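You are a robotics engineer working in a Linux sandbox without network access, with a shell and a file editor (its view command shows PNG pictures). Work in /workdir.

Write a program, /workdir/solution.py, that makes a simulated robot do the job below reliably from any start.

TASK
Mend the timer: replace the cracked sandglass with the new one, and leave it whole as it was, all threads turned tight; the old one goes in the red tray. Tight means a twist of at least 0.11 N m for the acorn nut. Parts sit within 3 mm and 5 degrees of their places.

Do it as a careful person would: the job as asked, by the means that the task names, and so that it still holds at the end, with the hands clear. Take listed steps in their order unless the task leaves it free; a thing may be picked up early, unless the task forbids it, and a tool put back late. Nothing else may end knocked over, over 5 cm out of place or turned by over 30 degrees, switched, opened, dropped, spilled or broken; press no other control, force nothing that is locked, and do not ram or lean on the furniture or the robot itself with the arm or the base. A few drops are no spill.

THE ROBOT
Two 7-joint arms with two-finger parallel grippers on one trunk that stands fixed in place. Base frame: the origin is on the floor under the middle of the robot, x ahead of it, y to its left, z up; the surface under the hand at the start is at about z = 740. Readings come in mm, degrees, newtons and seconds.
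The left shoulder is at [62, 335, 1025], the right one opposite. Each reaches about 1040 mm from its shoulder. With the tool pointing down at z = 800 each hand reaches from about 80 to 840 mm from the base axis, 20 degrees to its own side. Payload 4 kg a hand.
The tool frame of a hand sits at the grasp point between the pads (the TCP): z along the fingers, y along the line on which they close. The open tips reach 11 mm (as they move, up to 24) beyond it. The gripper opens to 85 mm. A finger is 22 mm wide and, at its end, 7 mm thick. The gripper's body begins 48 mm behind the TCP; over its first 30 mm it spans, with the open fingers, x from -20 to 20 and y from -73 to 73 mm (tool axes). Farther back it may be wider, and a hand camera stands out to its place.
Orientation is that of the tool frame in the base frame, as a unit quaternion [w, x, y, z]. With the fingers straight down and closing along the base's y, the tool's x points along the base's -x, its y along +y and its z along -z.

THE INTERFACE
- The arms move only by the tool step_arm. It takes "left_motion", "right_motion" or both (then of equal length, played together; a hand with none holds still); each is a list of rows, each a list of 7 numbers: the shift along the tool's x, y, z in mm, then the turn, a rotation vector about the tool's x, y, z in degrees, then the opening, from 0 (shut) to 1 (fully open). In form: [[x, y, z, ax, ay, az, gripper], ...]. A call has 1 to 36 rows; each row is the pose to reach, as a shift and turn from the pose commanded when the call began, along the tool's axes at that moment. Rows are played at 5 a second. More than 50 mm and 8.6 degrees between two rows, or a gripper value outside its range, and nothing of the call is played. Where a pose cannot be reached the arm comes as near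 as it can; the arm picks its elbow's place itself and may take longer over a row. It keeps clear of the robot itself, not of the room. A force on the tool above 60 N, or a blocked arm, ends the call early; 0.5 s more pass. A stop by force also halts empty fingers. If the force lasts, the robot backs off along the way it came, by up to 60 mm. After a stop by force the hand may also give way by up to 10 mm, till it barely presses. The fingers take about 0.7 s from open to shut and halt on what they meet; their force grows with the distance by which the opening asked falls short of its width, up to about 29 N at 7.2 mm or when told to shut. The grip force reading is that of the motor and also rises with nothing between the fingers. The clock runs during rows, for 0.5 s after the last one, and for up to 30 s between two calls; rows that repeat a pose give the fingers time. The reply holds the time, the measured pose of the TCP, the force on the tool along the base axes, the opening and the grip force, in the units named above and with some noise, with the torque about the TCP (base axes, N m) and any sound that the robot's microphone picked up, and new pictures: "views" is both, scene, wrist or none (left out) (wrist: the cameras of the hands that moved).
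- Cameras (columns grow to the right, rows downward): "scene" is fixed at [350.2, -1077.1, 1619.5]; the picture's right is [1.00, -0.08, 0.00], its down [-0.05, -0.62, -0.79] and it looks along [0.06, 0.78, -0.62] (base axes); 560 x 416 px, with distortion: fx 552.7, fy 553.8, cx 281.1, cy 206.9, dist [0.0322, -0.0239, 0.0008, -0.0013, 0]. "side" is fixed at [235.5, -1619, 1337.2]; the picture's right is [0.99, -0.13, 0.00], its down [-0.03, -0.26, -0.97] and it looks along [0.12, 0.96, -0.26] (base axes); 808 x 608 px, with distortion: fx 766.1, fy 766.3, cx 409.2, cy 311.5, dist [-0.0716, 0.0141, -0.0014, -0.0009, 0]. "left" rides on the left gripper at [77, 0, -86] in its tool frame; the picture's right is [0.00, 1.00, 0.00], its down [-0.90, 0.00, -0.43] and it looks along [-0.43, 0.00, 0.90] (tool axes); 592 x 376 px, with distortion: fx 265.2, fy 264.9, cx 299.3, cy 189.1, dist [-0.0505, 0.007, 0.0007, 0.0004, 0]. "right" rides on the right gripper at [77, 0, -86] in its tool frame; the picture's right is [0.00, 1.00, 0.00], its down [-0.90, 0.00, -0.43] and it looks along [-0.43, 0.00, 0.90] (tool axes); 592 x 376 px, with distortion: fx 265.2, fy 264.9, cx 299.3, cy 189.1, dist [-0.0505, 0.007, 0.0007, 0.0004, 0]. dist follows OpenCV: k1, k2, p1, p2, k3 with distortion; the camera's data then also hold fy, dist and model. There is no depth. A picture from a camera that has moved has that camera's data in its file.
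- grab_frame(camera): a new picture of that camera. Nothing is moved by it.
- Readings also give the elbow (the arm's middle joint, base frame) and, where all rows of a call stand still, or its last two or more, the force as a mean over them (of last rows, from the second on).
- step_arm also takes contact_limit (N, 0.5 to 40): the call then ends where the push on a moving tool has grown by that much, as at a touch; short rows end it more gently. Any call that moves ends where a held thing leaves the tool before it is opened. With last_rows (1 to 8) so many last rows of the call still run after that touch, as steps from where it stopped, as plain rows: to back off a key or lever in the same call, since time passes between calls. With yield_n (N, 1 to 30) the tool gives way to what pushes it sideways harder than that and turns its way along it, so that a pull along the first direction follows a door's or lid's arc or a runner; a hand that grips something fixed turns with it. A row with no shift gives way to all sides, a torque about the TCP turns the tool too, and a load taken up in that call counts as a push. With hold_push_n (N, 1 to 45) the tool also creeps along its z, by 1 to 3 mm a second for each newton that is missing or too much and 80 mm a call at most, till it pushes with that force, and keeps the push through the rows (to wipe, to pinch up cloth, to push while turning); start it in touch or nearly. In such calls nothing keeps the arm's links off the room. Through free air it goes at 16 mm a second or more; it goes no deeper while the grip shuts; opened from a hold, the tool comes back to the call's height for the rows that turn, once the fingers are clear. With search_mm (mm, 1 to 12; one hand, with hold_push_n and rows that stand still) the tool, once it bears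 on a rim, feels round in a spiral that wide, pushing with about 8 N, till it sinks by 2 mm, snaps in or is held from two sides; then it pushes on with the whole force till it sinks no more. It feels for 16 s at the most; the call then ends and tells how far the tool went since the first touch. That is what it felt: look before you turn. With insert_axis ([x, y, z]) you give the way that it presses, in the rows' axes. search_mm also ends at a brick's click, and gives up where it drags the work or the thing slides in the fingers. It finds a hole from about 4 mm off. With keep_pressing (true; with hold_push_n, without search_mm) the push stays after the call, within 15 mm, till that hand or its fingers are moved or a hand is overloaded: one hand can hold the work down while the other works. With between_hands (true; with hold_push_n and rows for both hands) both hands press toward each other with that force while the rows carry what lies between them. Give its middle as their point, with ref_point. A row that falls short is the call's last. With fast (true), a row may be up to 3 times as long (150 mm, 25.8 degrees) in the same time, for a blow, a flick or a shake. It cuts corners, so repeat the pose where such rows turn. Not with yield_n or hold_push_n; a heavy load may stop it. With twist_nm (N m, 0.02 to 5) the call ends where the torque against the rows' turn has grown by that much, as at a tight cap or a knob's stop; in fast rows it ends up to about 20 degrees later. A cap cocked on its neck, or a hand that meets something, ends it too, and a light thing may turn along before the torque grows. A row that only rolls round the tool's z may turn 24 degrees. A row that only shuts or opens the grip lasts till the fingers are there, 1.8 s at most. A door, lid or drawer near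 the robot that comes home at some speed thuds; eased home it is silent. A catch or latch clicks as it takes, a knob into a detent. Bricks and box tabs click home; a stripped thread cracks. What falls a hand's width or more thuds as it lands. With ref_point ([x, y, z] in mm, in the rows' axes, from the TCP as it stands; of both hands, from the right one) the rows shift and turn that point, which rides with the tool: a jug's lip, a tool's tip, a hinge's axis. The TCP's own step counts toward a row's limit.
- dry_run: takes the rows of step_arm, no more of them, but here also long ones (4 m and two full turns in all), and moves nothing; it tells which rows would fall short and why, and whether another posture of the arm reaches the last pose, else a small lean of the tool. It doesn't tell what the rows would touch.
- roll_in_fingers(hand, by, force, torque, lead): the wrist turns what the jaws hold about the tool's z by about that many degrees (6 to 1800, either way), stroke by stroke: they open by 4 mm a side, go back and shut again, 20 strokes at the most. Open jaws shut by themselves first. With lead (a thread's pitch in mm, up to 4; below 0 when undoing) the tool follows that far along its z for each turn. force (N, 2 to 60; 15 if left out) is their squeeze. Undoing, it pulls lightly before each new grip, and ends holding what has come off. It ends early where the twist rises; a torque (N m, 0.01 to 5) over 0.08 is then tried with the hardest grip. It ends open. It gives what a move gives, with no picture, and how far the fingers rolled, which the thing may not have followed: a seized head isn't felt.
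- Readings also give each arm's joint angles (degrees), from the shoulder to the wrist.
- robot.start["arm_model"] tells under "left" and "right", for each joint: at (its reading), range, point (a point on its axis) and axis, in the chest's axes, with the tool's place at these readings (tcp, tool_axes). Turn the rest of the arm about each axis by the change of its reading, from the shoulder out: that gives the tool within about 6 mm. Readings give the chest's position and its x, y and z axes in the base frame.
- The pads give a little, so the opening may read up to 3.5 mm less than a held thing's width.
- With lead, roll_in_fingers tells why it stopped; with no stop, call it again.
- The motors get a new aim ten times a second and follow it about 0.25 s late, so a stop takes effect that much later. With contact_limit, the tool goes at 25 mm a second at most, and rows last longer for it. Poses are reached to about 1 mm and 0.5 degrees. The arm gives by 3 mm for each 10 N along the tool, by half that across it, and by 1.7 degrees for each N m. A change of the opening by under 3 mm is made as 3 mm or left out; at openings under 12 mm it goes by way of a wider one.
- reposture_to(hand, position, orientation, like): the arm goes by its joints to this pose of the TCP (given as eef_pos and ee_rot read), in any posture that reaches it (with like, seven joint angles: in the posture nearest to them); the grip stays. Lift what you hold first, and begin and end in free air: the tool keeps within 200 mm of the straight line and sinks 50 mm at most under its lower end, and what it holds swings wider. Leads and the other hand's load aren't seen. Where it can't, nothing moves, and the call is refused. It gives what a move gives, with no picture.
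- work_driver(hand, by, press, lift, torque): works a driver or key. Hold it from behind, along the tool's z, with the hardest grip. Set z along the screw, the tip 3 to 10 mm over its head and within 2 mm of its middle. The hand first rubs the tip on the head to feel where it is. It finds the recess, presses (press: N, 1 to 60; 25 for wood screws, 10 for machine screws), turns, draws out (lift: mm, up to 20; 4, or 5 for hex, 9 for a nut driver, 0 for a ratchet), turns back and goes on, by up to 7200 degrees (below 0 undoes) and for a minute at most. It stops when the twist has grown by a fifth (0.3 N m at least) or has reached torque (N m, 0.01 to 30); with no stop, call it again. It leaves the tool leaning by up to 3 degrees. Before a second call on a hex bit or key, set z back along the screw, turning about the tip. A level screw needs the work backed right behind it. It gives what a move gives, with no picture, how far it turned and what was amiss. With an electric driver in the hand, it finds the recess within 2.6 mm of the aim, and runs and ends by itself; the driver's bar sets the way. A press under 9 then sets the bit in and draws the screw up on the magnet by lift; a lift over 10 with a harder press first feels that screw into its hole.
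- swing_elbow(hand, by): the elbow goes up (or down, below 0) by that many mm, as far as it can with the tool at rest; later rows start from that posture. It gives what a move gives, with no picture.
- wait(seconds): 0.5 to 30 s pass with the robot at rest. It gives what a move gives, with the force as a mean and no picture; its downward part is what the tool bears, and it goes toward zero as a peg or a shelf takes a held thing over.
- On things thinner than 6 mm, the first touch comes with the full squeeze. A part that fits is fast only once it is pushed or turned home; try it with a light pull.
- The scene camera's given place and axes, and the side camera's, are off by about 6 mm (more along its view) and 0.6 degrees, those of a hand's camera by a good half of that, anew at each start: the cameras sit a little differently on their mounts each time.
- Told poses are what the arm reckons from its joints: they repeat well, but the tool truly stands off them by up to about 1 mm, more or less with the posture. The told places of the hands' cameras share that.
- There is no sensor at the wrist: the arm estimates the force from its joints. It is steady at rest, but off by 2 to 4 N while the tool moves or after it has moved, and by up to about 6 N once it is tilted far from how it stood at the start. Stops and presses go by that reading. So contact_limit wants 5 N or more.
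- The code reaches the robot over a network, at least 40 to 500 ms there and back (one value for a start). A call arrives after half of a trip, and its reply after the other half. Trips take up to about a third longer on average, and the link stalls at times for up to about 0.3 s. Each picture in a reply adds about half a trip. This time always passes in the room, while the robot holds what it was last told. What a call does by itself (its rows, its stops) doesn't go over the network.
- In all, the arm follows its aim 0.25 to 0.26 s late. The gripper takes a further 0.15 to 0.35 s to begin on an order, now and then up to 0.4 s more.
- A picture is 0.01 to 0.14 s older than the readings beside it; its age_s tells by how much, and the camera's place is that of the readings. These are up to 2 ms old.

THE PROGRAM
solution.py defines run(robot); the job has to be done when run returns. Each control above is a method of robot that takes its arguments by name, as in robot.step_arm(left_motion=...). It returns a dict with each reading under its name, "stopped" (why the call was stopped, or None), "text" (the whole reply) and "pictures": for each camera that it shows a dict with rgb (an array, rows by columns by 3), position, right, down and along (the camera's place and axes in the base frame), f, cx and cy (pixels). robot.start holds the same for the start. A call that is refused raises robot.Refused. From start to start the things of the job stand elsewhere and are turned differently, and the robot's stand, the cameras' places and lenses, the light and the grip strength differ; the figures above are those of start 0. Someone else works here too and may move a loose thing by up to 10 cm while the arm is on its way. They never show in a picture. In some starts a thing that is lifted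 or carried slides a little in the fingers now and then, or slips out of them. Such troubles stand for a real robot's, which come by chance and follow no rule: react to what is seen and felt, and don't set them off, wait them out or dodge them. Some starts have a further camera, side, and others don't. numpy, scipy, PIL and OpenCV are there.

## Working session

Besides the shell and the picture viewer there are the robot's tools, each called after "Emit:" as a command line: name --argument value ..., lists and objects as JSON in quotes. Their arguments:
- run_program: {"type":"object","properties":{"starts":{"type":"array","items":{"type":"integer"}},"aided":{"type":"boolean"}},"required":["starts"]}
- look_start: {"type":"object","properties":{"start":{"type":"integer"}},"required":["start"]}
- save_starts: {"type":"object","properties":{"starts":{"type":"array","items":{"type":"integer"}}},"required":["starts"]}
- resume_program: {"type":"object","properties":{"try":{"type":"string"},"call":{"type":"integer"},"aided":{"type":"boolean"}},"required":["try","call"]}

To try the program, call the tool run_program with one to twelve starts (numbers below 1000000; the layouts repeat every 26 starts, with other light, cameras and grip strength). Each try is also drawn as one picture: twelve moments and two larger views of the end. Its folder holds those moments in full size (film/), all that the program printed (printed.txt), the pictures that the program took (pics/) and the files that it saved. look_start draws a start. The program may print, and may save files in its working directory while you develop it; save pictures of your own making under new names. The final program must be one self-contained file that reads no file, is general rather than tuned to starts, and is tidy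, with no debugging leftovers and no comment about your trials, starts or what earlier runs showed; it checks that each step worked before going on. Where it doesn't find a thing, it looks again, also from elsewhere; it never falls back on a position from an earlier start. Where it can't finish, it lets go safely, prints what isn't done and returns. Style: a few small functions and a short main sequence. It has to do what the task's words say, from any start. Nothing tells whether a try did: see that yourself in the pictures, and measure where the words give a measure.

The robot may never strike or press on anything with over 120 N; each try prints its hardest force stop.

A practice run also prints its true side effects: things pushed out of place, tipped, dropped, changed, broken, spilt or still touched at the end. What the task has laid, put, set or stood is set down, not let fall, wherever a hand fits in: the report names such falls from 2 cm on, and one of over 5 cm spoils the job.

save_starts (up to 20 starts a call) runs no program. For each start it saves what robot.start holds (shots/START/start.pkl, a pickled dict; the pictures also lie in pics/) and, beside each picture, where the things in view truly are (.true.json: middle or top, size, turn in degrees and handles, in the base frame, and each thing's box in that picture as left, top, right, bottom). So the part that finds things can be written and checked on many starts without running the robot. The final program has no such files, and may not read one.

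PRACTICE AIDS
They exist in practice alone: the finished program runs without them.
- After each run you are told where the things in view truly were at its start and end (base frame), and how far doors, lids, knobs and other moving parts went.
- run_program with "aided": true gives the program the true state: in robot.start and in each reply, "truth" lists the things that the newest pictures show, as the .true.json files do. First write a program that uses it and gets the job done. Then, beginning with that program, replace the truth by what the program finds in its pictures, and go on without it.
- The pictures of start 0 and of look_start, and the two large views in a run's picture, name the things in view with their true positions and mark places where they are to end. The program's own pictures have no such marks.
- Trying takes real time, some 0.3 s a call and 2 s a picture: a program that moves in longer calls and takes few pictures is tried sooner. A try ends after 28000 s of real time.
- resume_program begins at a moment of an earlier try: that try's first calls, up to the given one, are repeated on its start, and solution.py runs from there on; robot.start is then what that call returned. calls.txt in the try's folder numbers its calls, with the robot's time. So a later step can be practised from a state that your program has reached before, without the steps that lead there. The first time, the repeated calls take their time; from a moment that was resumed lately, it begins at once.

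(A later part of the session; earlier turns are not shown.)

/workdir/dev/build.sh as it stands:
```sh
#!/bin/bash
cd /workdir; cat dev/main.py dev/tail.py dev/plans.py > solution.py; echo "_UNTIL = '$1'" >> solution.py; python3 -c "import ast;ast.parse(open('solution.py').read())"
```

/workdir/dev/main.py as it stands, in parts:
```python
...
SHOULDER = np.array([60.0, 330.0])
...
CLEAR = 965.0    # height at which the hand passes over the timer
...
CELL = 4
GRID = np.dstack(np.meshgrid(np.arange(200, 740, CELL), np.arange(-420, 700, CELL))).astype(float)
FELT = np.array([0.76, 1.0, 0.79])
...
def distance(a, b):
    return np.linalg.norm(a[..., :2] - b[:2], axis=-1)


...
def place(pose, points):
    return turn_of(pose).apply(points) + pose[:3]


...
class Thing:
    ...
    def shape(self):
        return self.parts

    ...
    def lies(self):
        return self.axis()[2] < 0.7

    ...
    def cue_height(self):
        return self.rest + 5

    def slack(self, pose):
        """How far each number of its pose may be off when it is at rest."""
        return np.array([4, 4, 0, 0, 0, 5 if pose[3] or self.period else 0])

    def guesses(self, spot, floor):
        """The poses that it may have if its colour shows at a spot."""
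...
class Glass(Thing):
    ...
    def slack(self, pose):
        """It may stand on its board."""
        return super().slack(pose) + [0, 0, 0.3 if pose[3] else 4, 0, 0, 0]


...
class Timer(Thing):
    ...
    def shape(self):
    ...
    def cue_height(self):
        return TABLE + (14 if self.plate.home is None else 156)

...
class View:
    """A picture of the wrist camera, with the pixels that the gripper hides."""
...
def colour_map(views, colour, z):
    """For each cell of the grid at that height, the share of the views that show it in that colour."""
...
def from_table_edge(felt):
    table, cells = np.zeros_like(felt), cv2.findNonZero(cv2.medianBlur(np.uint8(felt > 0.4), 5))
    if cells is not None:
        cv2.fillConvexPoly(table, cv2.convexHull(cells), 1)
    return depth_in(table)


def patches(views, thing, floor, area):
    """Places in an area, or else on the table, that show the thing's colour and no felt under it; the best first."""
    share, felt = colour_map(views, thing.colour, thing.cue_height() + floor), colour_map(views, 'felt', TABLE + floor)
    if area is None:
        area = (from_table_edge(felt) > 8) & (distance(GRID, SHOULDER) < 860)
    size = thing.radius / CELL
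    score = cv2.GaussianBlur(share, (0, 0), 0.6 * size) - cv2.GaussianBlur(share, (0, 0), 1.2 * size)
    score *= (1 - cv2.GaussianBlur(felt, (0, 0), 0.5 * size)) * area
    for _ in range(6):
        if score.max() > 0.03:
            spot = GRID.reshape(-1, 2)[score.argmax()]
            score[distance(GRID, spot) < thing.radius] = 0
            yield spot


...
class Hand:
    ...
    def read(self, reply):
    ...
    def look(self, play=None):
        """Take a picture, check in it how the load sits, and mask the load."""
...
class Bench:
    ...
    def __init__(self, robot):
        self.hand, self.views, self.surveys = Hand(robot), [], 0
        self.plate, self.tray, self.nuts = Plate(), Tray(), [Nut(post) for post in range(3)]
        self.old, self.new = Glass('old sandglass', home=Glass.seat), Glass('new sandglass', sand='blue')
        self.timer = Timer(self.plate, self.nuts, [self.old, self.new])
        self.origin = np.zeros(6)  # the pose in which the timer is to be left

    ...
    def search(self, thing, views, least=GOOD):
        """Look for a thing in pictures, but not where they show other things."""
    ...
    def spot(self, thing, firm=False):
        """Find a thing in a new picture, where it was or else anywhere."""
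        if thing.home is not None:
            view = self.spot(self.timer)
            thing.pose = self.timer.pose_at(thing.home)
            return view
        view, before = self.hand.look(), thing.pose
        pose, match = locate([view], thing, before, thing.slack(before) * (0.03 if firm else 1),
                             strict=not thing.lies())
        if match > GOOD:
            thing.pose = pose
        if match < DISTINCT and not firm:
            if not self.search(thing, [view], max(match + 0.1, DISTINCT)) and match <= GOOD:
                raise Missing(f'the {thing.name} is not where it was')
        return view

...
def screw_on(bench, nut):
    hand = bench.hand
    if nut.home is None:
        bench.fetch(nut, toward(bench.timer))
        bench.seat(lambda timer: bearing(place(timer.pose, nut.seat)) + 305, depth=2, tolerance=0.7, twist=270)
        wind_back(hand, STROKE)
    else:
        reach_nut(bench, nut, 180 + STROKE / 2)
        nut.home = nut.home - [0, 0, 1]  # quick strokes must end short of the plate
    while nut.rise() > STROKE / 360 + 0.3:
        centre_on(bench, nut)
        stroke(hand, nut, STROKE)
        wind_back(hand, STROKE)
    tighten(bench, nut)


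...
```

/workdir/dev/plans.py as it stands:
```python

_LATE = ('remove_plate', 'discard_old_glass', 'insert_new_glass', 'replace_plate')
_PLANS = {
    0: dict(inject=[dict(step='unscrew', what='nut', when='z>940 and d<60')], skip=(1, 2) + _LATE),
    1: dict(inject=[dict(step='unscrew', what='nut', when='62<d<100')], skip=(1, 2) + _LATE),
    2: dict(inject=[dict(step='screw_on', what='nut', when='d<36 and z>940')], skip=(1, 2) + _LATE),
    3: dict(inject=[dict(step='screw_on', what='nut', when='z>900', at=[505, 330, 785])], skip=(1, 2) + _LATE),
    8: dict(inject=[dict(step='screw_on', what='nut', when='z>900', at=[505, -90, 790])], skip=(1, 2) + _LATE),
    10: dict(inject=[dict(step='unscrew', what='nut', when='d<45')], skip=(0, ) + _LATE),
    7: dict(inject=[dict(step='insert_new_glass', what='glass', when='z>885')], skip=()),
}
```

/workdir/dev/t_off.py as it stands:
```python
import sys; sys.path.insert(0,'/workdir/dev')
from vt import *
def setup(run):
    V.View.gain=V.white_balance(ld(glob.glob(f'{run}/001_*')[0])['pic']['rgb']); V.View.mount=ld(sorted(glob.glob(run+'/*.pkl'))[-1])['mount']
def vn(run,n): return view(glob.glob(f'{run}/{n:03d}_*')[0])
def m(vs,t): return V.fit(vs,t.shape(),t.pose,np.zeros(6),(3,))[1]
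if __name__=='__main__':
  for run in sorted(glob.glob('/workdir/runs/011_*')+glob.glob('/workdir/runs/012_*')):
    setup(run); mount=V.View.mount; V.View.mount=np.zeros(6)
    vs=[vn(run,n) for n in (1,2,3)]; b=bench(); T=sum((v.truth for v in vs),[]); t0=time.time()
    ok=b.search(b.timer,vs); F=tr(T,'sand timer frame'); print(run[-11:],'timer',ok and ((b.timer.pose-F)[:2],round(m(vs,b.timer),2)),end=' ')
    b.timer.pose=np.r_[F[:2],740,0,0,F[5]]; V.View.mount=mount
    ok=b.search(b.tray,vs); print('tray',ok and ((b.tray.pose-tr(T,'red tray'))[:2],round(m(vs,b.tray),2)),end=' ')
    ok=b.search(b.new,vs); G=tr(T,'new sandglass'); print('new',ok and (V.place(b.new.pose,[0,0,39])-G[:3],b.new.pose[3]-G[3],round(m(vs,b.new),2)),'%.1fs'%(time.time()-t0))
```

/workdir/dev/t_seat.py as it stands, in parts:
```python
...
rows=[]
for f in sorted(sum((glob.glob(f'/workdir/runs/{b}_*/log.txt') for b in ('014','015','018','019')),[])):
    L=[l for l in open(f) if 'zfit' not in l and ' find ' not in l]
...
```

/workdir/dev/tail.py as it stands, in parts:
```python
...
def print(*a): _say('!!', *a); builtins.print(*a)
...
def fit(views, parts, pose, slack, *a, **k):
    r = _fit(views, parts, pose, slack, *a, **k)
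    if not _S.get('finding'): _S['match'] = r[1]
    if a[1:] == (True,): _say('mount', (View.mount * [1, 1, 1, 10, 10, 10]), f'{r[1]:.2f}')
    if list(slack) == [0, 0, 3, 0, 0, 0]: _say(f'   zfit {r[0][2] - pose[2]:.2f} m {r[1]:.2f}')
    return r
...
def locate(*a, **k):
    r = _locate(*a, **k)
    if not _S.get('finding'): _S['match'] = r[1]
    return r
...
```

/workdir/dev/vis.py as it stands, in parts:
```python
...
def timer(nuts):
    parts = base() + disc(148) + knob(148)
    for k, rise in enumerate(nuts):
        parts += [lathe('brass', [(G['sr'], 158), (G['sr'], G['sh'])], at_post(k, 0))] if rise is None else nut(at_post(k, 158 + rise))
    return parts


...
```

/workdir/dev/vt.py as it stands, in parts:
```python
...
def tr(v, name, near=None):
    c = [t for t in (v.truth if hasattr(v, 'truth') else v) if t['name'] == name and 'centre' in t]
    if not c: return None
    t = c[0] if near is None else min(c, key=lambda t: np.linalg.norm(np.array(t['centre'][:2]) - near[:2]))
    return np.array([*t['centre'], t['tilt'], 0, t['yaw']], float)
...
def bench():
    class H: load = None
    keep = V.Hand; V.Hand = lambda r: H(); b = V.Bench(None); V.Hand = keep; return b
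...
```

View /tmp/m.png

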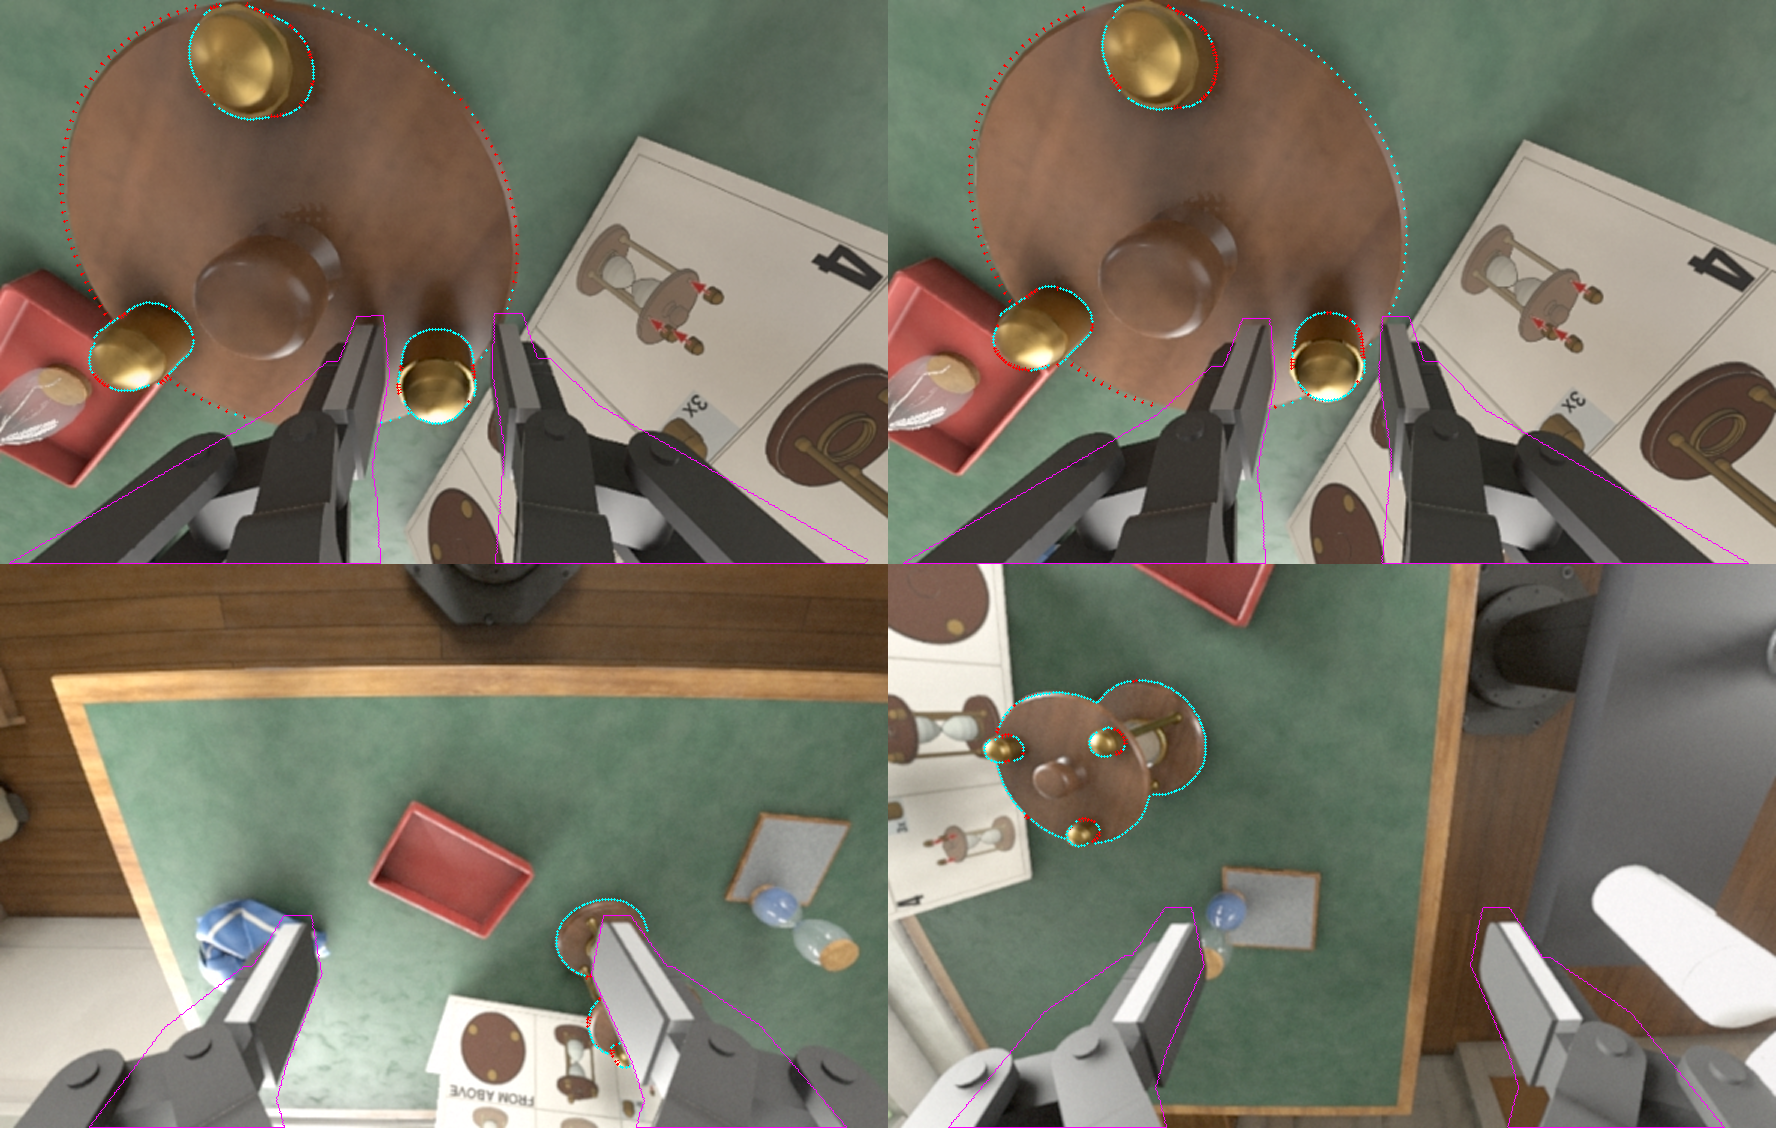

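```bash
cd /workdir/dev; cat > t_f.py <<'E'
from t_off import *
import sys
for run in sys.argv[1:]:
    run='/workdir/runs/'+run; setup(run); print('mount',V.View.mount); V.View.mount=np.zeros(6); V.View.doubt=np.array([4,4,4,.5,.5,.5])
    vs=[vn(run,n) for n in (1,2,3)]; b=bench(); t=b.timer; print(tr(sum((v.truth for v in vs),[]),'sand timer frame'))
    for spot in V.patches(vs,t,0,None):
        fits=[V.fit(vs,t.shape(),g,2*t.slack(g),(12,8,4)) for g in t.guesses(spot,0)]
        p,mm=max(fits,key=lambda r:r[1]); print(spot,p,mm,V.locate(vs,t,p,t.slack(p),fewest=0))
    share,felt=V.colour_map(vs,'wood',t.cue_height()),V.colour_map(vs,'felt',740)
    im=np.dstack([V.from_table_edge(felt)>8,felt,share]); cv2.imwrite('/tmp/m.png',cv2.resize(np.uint8(im*255),None,fx=3,fy=3))
E
OMP_NUM_THREADS=1 python3 t_f.py 019_start102
```

```text
mount [-3.03 -2.61  0.89  0.17  0.38  0.02]
[ 692.  113.  823.    0.    0. -118.]
[736. 116.] [741.91 123.95 739.69   0.     0.   -22.89] 0.2233682368751362 (array([739.08, 124.1 , 739.71,   0.  ,   0.  , -19.86]), np.float64(0.1884174123362877))
[672. 112.] [696.8  115.1  738.91   0.     0.   -16.34] 0.20386310505236604 (array([693.87, 113.96, 739.03,   0.  ,   0.  , -15.36]), np.float64(0.15926664131919435))
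[368. 340.] [361.48 347.46 741.25   0.     0.    36.98] 0.11102839679258089 (array([360.93, 349.63, 741.31,   0.  ,   0.  ,  40.  ]), np.float64(0.11971467456751447))
[368. 404.] [369.21 401.18 739.71   0.     0.   -24.18] 0.1167175185279242 (array([369.91, 400.03, 739.66,   0.  ,   0.  , -27.4 ]), np.float64(0.1285185340266991))
[704. 172.] [705.76 170.66 739.43   0.     0.   -50.55] 0.14252287324706764 (array([704.06, 170.53, 739.36,   0.  ,   0.  , -50.22]), np.float64(0.16111463416075458))
[368. 276.] [363.83 277.09 741.69   0.     0.    28.98] 0.11247164919130051 (array([363.42, 277.4 , 742.  ,   0.  ,   0.  ,  28.76]), np.float64(0.11047078748063201))
```

View /tmp/m.png

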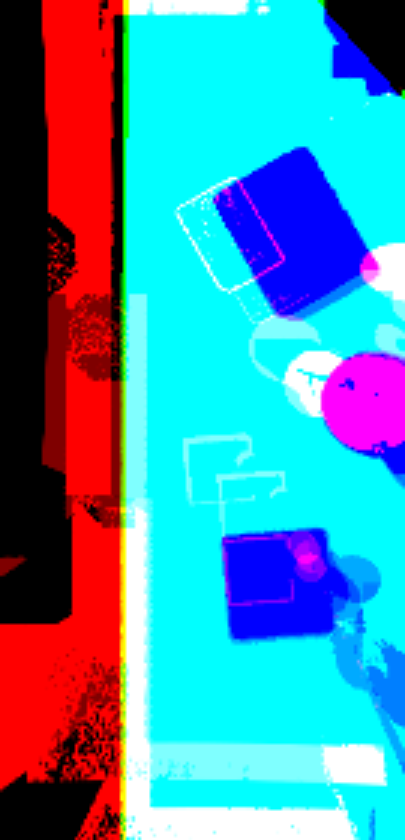

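```bash
cd /workdir/dev; python3 - <<'E'
s=open('main.py').read()
def rep(a,b):
    global s
    assert s.count(a)==1,(s.count(a),a); s=s.replace(a,b)
rep("np.arange(200, 740, CELL)","np.arange(200, 820, CELL)")
rep("(distance(GRID, SHOULDER) < 860)","(distance(GRID, SHOULDER) < 860) & (GRID[..., 0] < 760)")
rep('''        view, before = self.hand.look(), thing.pose
        pose, match = locate([view], thing, before, thing.slack(before) * (0.03 if firm else 1),
                             strict=not thing.lies())
''','''        view, before, from_afar = self.hand.look(), thing.pose, self.hand.pos[2] > CLEAR - 10
        pose, match = locate([view], thing, before, thing.slack(before) * (0.03 if firm else 1), strict=from_afar)
''')
rep("depth=2, tolerance=0.7, twist=270","depth=2, tolerance=1.5, twist=270")
open('main.py','w').write(s)
E
cat > t_sur.py <<'E'
from t_off import *
from multiprocessing import Pool
def job(run):
    setup(run); mount=V.View.mount; V.View.mount=np.zeros(6); V.View.doubt=np.array([4,4,4,.5,.5,.5])
    vs=[vn(run,n) for n in (1,2,3)]; b=bench(); T=vs[-1].truth+vs[1].truth+vs[0].truth; t0=time.time()
    ok=b.search(b.timer,vs); F=tr(T,'sand timer frame'); s=run[-12:]+' timer '+str(ok and ((b.timer.pose-F)[:2].round(),round(m(vs,b.timer),2)))
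    bad=not ok or V.distance(b.timer.pose,F)>8
    b.timer.pose=np.r_[F[:2],740,0,0,F[5]]; V.View.mount=mount; V.View.doubt=np.zeros(6)
    ok=b.search(b.tray,vs); bad|=not ok or V.distance(b.tray.pose,tr(T,'red tray'))>6; s+=' tray '+str(ok and ((b.tray.pose-tr(T,'red tray'))[:2].round(),round(m(vs,b.tray),2)))
    ok=b.search(b.new,vs); G=tr(T,'new sandglass'); e=V.place(b.new.pose,[0,0,39])-G[:3] if ok else 0; bad|=not ok or np.linalg.norm(e)>8
    s+=' new '+str(ok and (e.round(),b.new.pose[3]-G[3],round(m(vs,b.new),2)))
    return bad,s
if __name__=='__main__':
    runs=sorted(sum((glob.glob(f'/workdir/runs/{b}_*') for b in (sys.argv[1:] or ('011','012','014','015','018','019'))),[]))
    R=Pool(2).map(job,runs,1); print(len(R)); [print(s.replace('np.float64','').replace('array','')) for bad,s in R if bad]
E
time OMP_NUM_THREADS=1 python3 t_sur.py
```

```text
72
/011_start26 timer (([ 1., -1.]), (0.17)) tray (([1., 7.]), (0.66)) new (([-3.,  5., -2.]), (0.0), (0.58))
/011_start35 timer (([-0., -1.]), (0.65)) tray (([7., 1.]), (0.47)) new (([-1., -2., -2.]), (0.0), (0.76))
/012_start52 timer (([-0., -1.]), (0.41)) tray (([8., 0.]), (0.46)) new (([-0.,  1.,  0.]), (0.0), (0.87))
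/012_start68 timer (([2., 0.]), (0.62)) tray (([10., -8.]), (0.64)) new (([ 0., -0., -0.]), (0.0), (0.86))
/014_start68 timer (([2., 0.]), (0.58)) tray (([10., -7.]), (0.63)) new (([-0.,  0.,  0.]), (0.0), (0.95))
s/015_start7 timer (([ 1., -1.]), (0.3)) tray (([15., -6.]), (0.64)) new (([ 0., -1.,  1.]), (0.0), (0.54))
s/018_start7 timer (([ 1., -1.]), (0.36)) tray (([15., -7.]), (0.63)) new (([ 2., -2.,  3.]), (0.0), (0.51))
/019_start30 timer (([3., 1.]), (0.29)) tray (([1., 2.]), (0.87)) new (([2., 8., 1.]), (0.0), (0.48))
real	2m50.044s
user	5m31.132s
sys	0m0.411s
```

```bash
cd /workdir; awk 'length>120' dev/main.py; cp dev/main.py dev/main_v7.py; bash dev/build.sh; rm -f runs/011_*/*.pkl runs/012_*/*.pkl
```

```text
(no output)
```

Emit:
run_program --starts '[106,107,108,109,110,111,112,113,114,115,116,117]' --aided true

```text
start 106: the program ran to its end; ended at 1134 s after 515 calls; force stops 0; side effects: none; picture: runs/020_start106/film.png
truly, at the start (base frame, mm): sand timer frame middle [545.0, 87.0, 823.0], turned -110.0 degrees; new sandglass middle [477.0, 292.0, 813.0], turned -132.0 degrees; timer top plate middle [545.0, 87.0, 904.0], turned -110.0 degrees; acorn nut middle [592.0, 70.0, 909.0], turned -110.0 degrees; acorn nut middle [536.0, 136.0, 909.0], turned -110.0 degrees; acorn nut middle [507.0, 55.0, 909.0], turned -110.0 degrees; cracked sandglass middle [545.0, 87.0, 823.0], turned -110.0 degrees; red tray top [486.0, -148.0, 744.0], turned -71.0 degrees; red tray middle [486.0, -148.0, 755.0], turned -71.0 degrees; glass board middle [544.0, 300.0, 744.0], turned -116.0 degrees
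truly, at the end (base frame, mm): sand timer frame middle [547.0, 90.0, 823.0], turned -107.0 degrees; new sandglass middle [547.0, 91.0, 823.0], turned 121.0 degrees; timer top plate middle [547.0, 91.0, 904.0], turned -107.0 degrees; acorn nut middle [595.0, 76.0, 909.0], turned -79.0 degrees; acorn nut middle [536.0, 139.0, 909.0], turned -80.0 degrees; acorn nut middle [510.0, 57.0, 909.0], turned -70.0 degrees; cracked sandglass middle [485.0, -148.0, 809.0], turned -77.0 degrees; red tray top [486.0, -148.0, 744.0], turned -71.0 degrees; glass board middle [544.0, 300.0, 744.0], turned -116.0 degrees; red tray middle [486.0, -148.0, 755.0], turned -71.0 degrees
The timer is mended.

start 107: the program ran to its end; ended at 1079 s after 516 calls; force stops 0; side effects: none; picture: runs/020_start107/film.png
truly, at the start (base frame, mm): sand timer frame middle [545.0, 46.0, 823.0], turned -141.0 degrees; new sandglass middle [419.0, 290.0, 813.0], turned 127.0 degrees; timer top plate middle [545.0, 47.0, 904.0], turned -141.0 degrees; acorn nut middle [576.0, 7.0, 909.0], turned -141.0 degrees; acorn nut middle [563.0, 93.0, 909.0], turned -141.0 degrees; acorn nut middle [496.0, 39.0, 909.0], turned -141.0 degrees; cracked sandglass middle [545.0, 46.0, 823.0], turned -141.0 degrees; red tray top [448.0, -200.0, 744.0], turned -80.0 degrees; glass board middle [485.0, 319.0, 744.0], turned -107.0 degrees; red tray middle [448.0, -200.0, 755.0], turned -80.0 degrees; sand timer leaflet middle [795.0, 198.0, 873.0], turned -95.0 degrees
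truly, at the end (base frame, mm): sand timer frame middle [539.0, 52.0, 823.0], turned -140.0 degrees; new sandglass middle [539.0, 52.0, 823.0], turned 107.0 degrees; timer top plate middle [538.0, 52.0, 904.0], turned -140.0 degrees; acorn nut middle [571.0, 13.0, 909.0], turned -99.0 degrees; acorn nut middle [557.0, 99.0, 909.0], turned -108.0 degrees; acorn nut middle [490.0, 43.0, 909.0], turned -119.0 degrees; cracked sandglass middle [447.0, -201.0, 809.0], turned 158.0 degrees; red tray top [448.0, -200.0, 744.0], turned -80.0 degrees; glass board middle [485.0, 319.0, 744.0], turned -107.0 degrees; sand timer leaflet middle [795.0, 198.0, 873.0], turned -95.0 degrees
The timer is mended.

start 108: the program ran to its end; ended at 1143 s after 552 calls; force stops 0; side effects: none; picture: runs/020_start108/film.png
truly, at the start (base frame, mm): sand timer frame middle [599.0, 76.0, 823.0], turned -100.0 degrees; new sandglass middle [329.0, 328.0, 765.0], turned -99.0 degrees; timer top plate middle [599.0, 76.0, 904.0], turned -100.0 degrees; acorn nut middle [649.0, 67.0, 909.0], turned -100.0 degrees; acorn nut middle [583.0, 123.0, 909.0], turned -100.0 degrees; acorn nut middle [567.0, 38.0, 909.0], turned -100.0 degrees; cracked sandglass middle [599.0, 76.0, 823.0], turned -100.0 degrees; red tray top [437.0, -210.0, 744.0], turned -107.0 degrees; red tray middle [437.0, -210.0, 755.0], turned -107.0 degrees; glass board middle [487.0, 255.0, 744.0], turned -88.0 degrees
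truly, at the end (base frame, mm): sand timer frame middle [602.0, 77.0, 823.0], turned -103.0 degrees; new sandglass middle [602.0, 78.0, 823.0], turned -72.0 degrees; timer top plate middle [602.0, 77.0, 904.0], turned -103.0 degrees; acorn nut middle [651.0, 66.0, 909.0], turned -74.0 degrees; acorn nut middle [587.0, 125.0, 909.0], turned -76.0 degrees; acorn nut middle [568.0, 41.0, 909.0], turned 91.0 degrees; cracked sandglass middle [437.0, -208.0, 809.0], turned -85.0 degrees; red tray top [437.0, -210.0, 744.0], turned -107.0 degrees; glass board middle [487.0, 255.0, 744.0], turned -88.0 degrees
The timer is mended.

start 109: the program ran to its end; ended at 1322 s after 572 calls; force stops 0; side effects: none; picture: runs/020_start109/film.png
truly, at the start (base frame, mm): sand timer frame middle [377.0, 19.0, 823.0], turned -143.0 degrees; new sandglass middle [328.0, 310.0, 765.0], turned 84.0 degrees; timer top plate middle [377.0, 20.0, 904.0], turned -143.0 degrees; acorn nut middle [407.0, -21.0, 909.0], turned -143.0 degrees; acorn nut middle [396.0, 65.0, 909.0], turned -143.0 degrees; acorn nut middle [327.0, 13.0, 909.0], turned -143.0 degrees; cracked sandglass middle [377.0, 19.0, 823.0], turned -143.0 degrees; red tray top [469.0, -237.0, 744.0], turned -90.0 degrees; red tray middle [469.0, -237.0, 755.0], turned -90.0 degrees; glass board middle [482.0, 259.0, 744.0], turned -94.0 degrees
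truly, at the end (base frame, mm): sand timer frame middle [379.0, 17.0, 823.0], turned -150.0 degrees; new sandglass middle [379.0, 16.0, 823.0], turned -139.0 degrees; timer top plate middle [379.0, 17.0, 904.0], turned -150.0 degrees; acorn nut middle [404.0, -26.0, 909.0], turned -71.0 degrees; acorn nut middle [404.0, 60.0, 909.0], turned -86.0 degrees; acorn nut middle [329.0, 18.0, 909.0], turned -105.0 degrees; cracked sandglass middle [469.0, -240.0, 809.0], turned 156.0 degrees; red tray top [469.0, -237.0, 744.0], turned -90.0 degrees; glass board middle [482.0, 259.0, 744.0], turned -94.0 degrees; sand timer leaflet middle [803.0, 9.0, 873.0], turned -86.0 degrees
The timer is mended.

start 110: the program ran to its end; ended at 1210 s after 569 calls; force stops 0; side effects: none; picture: runs/020_start110/film.png
truly, at the start (base frame, mm): sand timer frame middle [510.0, -5.0, 823.0], turned -70.0 degrees; new sandglass middle [375.0, 209.0, 765.0], turned -90.0 degrees; timer top plate middle [510.0, -5.0, 904.0], turned -70.0 degrees; acorn nut middle [557.0, 12.0, 909.0], turned -70.0 degrees; acorn nut middle [472.0, 27.0, 909.0], turned -70.0 degrees; acorn nut middle [502.0, -54.0, 909.0], turned -70.0 degrees; cracked sandglass middle [510.0, -5.0, 823.0], turned -70.0 degrees; red tray top [533.0, -250.0, 744.0], turned -80.0 degrees; red tray middle [533.0, -250.0, 755.0], turned -80.0 degrees
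truly, at the end (base frame, mm): sand timer frame middle [507.0, 1.0, 823.0], turned -65.0 degrees; new sandglass middle [508.0, 2.0, 823.0], turned -103.0 degrees; timer top plate middle [507.0, 2.0, 904.0], turned -65.0 degrees; acorn nut middle [553.0, 23.0, 909.0], turned -47.0 degrees; acorn nut middle [466.0, 30.0, 909.0], turned -73.0 degrees; acorn nut middle [503.0, -48.0, 909.0], turned -89.0 degrees; cracked sandglass middle [531.0, -250.0, 809.0], turned -80.0 degrees; red tray top [533.0, -250.0, 744.0], turned -80.0 degrees; glass board middle [529.0, 195.0, 744.0], turned -83.0 degrees
screw_on: the acorn nut has moved
The timer is mended.

start 111: the program ran to its end; ended at 1082 s after 525 calls; force stops 0; side effects: none; picture: runs/020_start111/film.png
truly, at the start (base frame, mm): sand timer frame middle [517.0, 45.0, 823.0], turned -116.0 degrees; new sandglass middle [667.0, 301.0, 813.0], turned -147.0 degrees; timer top plate middle [516.0, 45.0, 904.0], turned -116.0 degrees; acorn nut middle [562.0, 23.0, 909.0], turned -116.0 degrees; acorn nut middle [513.0, 94.0, 909.0], turned -116.0 degrees; acorn nut middle [475.0, 17.0, 909.0], turned -116.0 degrees; cracked sandglass middle [517.0, 45.0, 823.0], turned -116.0 degrees; red tray top [607.0, -206.0, 744.0], turned -110.0 degrees; red tray middle [607.0, -206.0, 755.0], turned -110.0 degrees
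truly, at the end (base frame, mm): sand timer frame middle [517.0, 45.0, 823.0], turned -120.0 degrees; new sandglass middle [518.0, 45.0, 823.0], turned 91.0 degrees; timer top plate middle [518.0, 45.0, 904.0], turned -120.0 degrees; acorn nut middle [561.0, 20.0, 909.0], turned -94.0 degrees; acorn nut middle [517.0, 95.0, 909.0], turned -79.0 degrees; acorn nut middle [474.0, 20.0, 909.0], turned -111.0 degrees; cracked sandglass middle [606.0, -205.0, 809.0], turned -79.0 degrees; red tray top [607.0, -206.0, 744.0], turned -110.0 degrees
screw_on: the acorn nut has moved
The timer is mended.

start 112: the program ran to its end; ended at 1149 s after 530 calls; force stops 0; side effects: none; picture: runs/020_start112/film.png
truly, at the start (base frame, mm): sand timer frame middle [603.0, 142.0, 823.0], turned -110.0 degrees; new sandglass middle [463.0, 398.0, 813.0], turned -96.0 degrees; timer top plate middle [602.0, 143.0, 904.0], turned -110.0 degrees; acorn nut middle [650.0, 125.0, 909.0], turned -110.0 degrees; acorn nut middle [594.0, 192.0, 909.0], turned -110.0 degrees; acorn nut middle [564.0, 110.0, 909.0], turned -110.0 degrees; cracked sandglass middle [603.0, 142.0, 823.0], turned -110.0 degrees; red tray top [519.0, -70.0, 744.0], turned -105.0 degrees; glass board middle [496.0, 395.0, 744.0], turned -70.0 degrees; red tray middle [519.0, -70.0, 755.0], turned -105.0 degrees; duster middle [647.0, -346.0, 763.0], its own corners [[703.0, -337.0, 741.0], [650.0, -434.0, 747.0], [606.0, -432.0, 741.0], [663.0, -238.0, 749.0]], 19% lying open
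truly, at the end (base frame, mm): sand timer frame middle [606.0, 138.0, 823.0], turned -110.0 degrees; new sandglass middle [606.0, 139.0, 823.0], turned 156.0 degrees; timer top plate middle [606.0, 139.0, 904.0], turned -110.0 degrees; acorn nut middle [653.0, 121.0, 909.0], turned -73.0 degrees; acorn nut middle [597.0, 188.0, 909.0], turned -94.0 degrees; acorn nut middle [568.0, 106.0, 909.0], turned -84.0 degrees; cracked sandglass middle [521.0, -73.0, 809.0], turned -72.0 degrees; red tray top [519.0, -70.0, 744.0], turned -105.0 degrees; red tray middle [519.0, -70.0, 755.0], turned -105.0 degrees
The timer is mended.

start 113: the program ran to its end; ended at 1090 s after 513 calls; force stops 0; side effects: none; picture: runs/020_start113/film.png
truly, at the start (base frame, mm): sand timer frame middle [452.0, -37.0, 823.0], turned -159.0 degrees; new sandglass middle [616.0, 195.0, 813.0], turned -19.0 degrees; timer top plate middle [451.0, -37.0, 904.0], turned -159.0 degrees; acorn nut middle [470.0, -84.0, 909.0], turned -159.0 degrees; acorn nut middle [483.0, 2.0, 909.0], turned -159.0 degrees; acorn nut middle [402.0, -29.0, 909.0], turned -159.0 degrees; cracked sandglass middle [452.0, -37.0, 823.0], turned -159.0 degrees; red tray top [538.0, -280.0, 744.0], turned -88.0 degrees; glass board middle [566.0, 198.0, 744.0], turned -90.0 degrees; red tray middle [538.0, -280.0, 755.0], turned -88.0 degrees
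truly, at the end (base frame, mm): sand timer frame middle [452.0, -39.0, 823.0], turned -157.0 degrees; new sandglass middle [452.0, -40.0, 823.0], turned -54.0 degrees; timer top plate middle [453.0, -39.0, 904.0], turned -157.0 degrees; acorn nut middle [471.0, -85.0, 909.0], turned -114.0 degrees; acorn nut middle [482.0, 0.0, 909.0], turned -119.0 degrees; acorn nut middle [402.0, -33.0, 909.0], turned -163.0 degrees; cracked sandglass middle [537.0, -279.0, 809.0], turned 159.0 degrees; red tray top [538.0, -280.0, 744.0], turned -88.0 degrees; glass board middle [566.0, 198.0, 744.0], turned -90.0 degrees
The timer is mended.

start 114: the program ran to its end; ended at 1121 s after 511 calls; force stops 0; side effects: none; picture: runs/020_start114/film.png
truly, at the start (base frame, mm): sand timer frame middle [575.0, 24.0, 823.0], turned -77.0 degrees; new sandglass middle [423.0, 218.0, 813.0], turned -141.0 degrees; timer top plate middle [575.0, 24.0, 904.0], turned -77.0 degrees; acorn nut middle [624.0, 35.0, 909.0], turned -77.0 degrees; acorn nut middle [541.0, 60.0, 909.0], turned -77.0 degrees; acorn nut middle [561.0, -24.0, 909.0], turned -77.0 degrees; cracked sandglass middle [575.0, 24.0, 823.0], turned -77.0 degrees; red tray top [473.0, -257.0, 744.0], turned -86.0 degrees; red tray middle [473.0, -257.0, 755.0], turned -86.0 degrees; glass board middle [441.0, 218.0, 744.0], turned -97.0 degrees
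truly, at the end (base frame, mm): sand timer frame middle [579.0, 28.0, 823.0], turned -79.0 degrees; new sandglass middle [580.0, 28.0, 823.0], turned 138.0 degrees; timer top plate middle [579.0, 28.0, 904.0], turned -79.0 degrees; acorn nut middle [628.0, 37.0, 909.0], turned -73.0 degrees; acorn nut middle [546.0, 65.0, 909.0], turned -50.0 degrees; acorn nut middle [563.0, -20.0, 909.0], turned -56.0 degrees; cracked sandglass middle [472.0, -256.0, 809.0], turned -84.0 degrees; red tray top [473.0, -257.0, 744.0], turned -86.0 degrees; glass board middle [441.0, 218.0, 744.0], turned -97.0 degrees
The timer is mended.

start 115: the program ran to its end; ended at 1096 s after 512 calls; force stops 0; side effects: none; picture: runs/020_start115/film.png
truly, at the start (base frame, mm): sand timer frame middle [533.0, 217.0, 823.0], turned -136.0 degrees; new sandglass middle [512.0, 392.0, 813.0], turned 128.0 degrees; timer top plate middle [533.0, 217.0, 904.0], turned -136.0 degrees; acorn nut middle [567.0, 181.0, 909.0], turned -136.0 degrees; acorn nut middle [547.0, 265.0, 909.0], turned -136.0 degrees; acorn nut middle [484.0, 205.0, 909.0], turned -136.0 degrees; cracked sandglass middle [533.0, 217.0, 823.0], turned -136.0 degrees; red tray top [453.0, -61.0, 744.0], turned -59.0 degrees; red tray middle [453.0, -61.0, 755.0], turned -59.0 degrees
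truly, at the end (base frame, mm): sand timer frame middle [524.0, 213.0, 823.0], turned -148.0 degrees; new sandglass middle [524.0, 212.0, 823.0], turned 100.0 degrees; timer top plate middle [525.0, 213.0, 904.0], turned -148.0 degrees; acorn nut middle [551.0, 171.0, 909.0], turned 81.0 degrees; acorn nut middle [548.0, 257.0, 909.0], turned -22.0 degrees; acorn nut middle [474.0, 211.0, 909.0], turned 75.0 degrees; cracked sandglass middle [454.0, -61.0, 809.0], turned 167.0 degrees; red tray top [453.0, -61.0, 744.0], turned -59.0 degrees; red tray middle [453.0, -61.0, 755.0], turned -59.0 degrees
The timer is mended.

start 116: the program ran to its end; ended at 1113 s after 533 calls; force stops 0; side effects: none; picture: runs/020_start116/film.png
truly, at the start (base frame, mm): sand timer frame middle [496.0, 50.0, 823.0], turned -129.0 degrees; new sandglass middle [544.0, 224.0, 813.0], turned -33.0 degrees; timer top plate middle [496.0, 50.0, 904.0], turned -129.0 degrees; acorn nut middle [535.0, 19.0, 909.0], turned -129.0 degrees; acorn nut middle [504.0, 99.0, 909.0], turned -129.0 degrees; acorn nut middle [449.0, 32.0, 909.0], turned -129.0 degrees; cracked sandglass middle [496.0, 50.0, 823.0], turned -129.0 degrees; red tray top [566.0, -232.0, 744.0], turned -70.0 degrees; red tray middle [566.0, -232.0, 755.0], turned -70.0 degrees
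truly, at the end (base frame, mm): sand timer frame middle [497.0, 50.0, 823.0], turned -129.0 degrees; new sandglass middle [497.0, 50.0, 823.0], turned -40.0 degrees; timer top plate middle [497.0, 50.0, 904.0], turned -129.0 degrees; acorn nut middle [536.0, 19.0, 909.0], turned 42.0 degrees; acorn nut middle [505.0, 100.0, 909.0], turned 34.0 degrees; acorn nut middle [450.0, 32.0, 909.0], turned -112.0 degrees; cracked sandglass middle [565.0, -231.0, 809.0], turned 163.0 degrees; red tray top [566.0, -232.0, 744.0], turned -70.0 degrees; glass board middle [580.0, 258.0, 744.0], turned -78.0 degrees
The timer is mended.

start 117: the program ran to its end; ended at 1143 s after 506 calls; force stops 0; side effects: none; picture: runs/020_start117/film.png
truly, at the start (base frame, mm): sand timer frame middle [623.0, 121.0, 823.0], turned -111.0 degrees; new sandglass middle [585.0, 364.0, 813.0], turned -143.0 degrees; timer top plate middle [623.0, 121.0, 904.0], turned -111.0 degrees; acorn nut middle [670.0, 103.0, 909.0], turned -111.0 degrees; acorn nut middle [615.0, 170.0, 909.0], turned -111.0 degrees; acorn nut middle [584.0, 89.0, 909.0], turned -111.0 degrees; cracked sandglass middle [623.0, 121.0, 823.0], turned -111.0 degrees; red tray top [522.0, -107.0, 744.0], turned -85.0 degrees; red tray middle [522.0, -107.0, 755.0], turned -85.0 degrees; glass board middle [539.0, 340.0, 744.0], turned -80.0 degrees
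truly, at the end (base frame, mm): sand timer frame middle [624.0, 115.0, 823.0], turned -110.0 degrees; new sandglass middle [624.0, 116.0, 823.0], turned 107.0 degrees; timer top plate middle [623.0, 115.0, 904.0], turned -110.0 degrees; acorn nut middle [671.0, 98.0, 909.0], turned 104.0 degrees; acorn nut middle [615.0, 165.0, 909.0], turned -132.0 degrees; acorn nut middle [585.0, 84.0, 909.0], turned 96.0 degrees; cracked sandglass middle [523.0, -108.0, 809.0], turned -76.0 degrees; red tray top [522.0, -107.0, 744.0], turned -85.0 degrees; red tray middle [522.0, -107.0, 755.0], turned -85.0 degrees; glass board middle [539.0, 340.0, 744.0], turned -80.0 degrees
The timer is mended.
```

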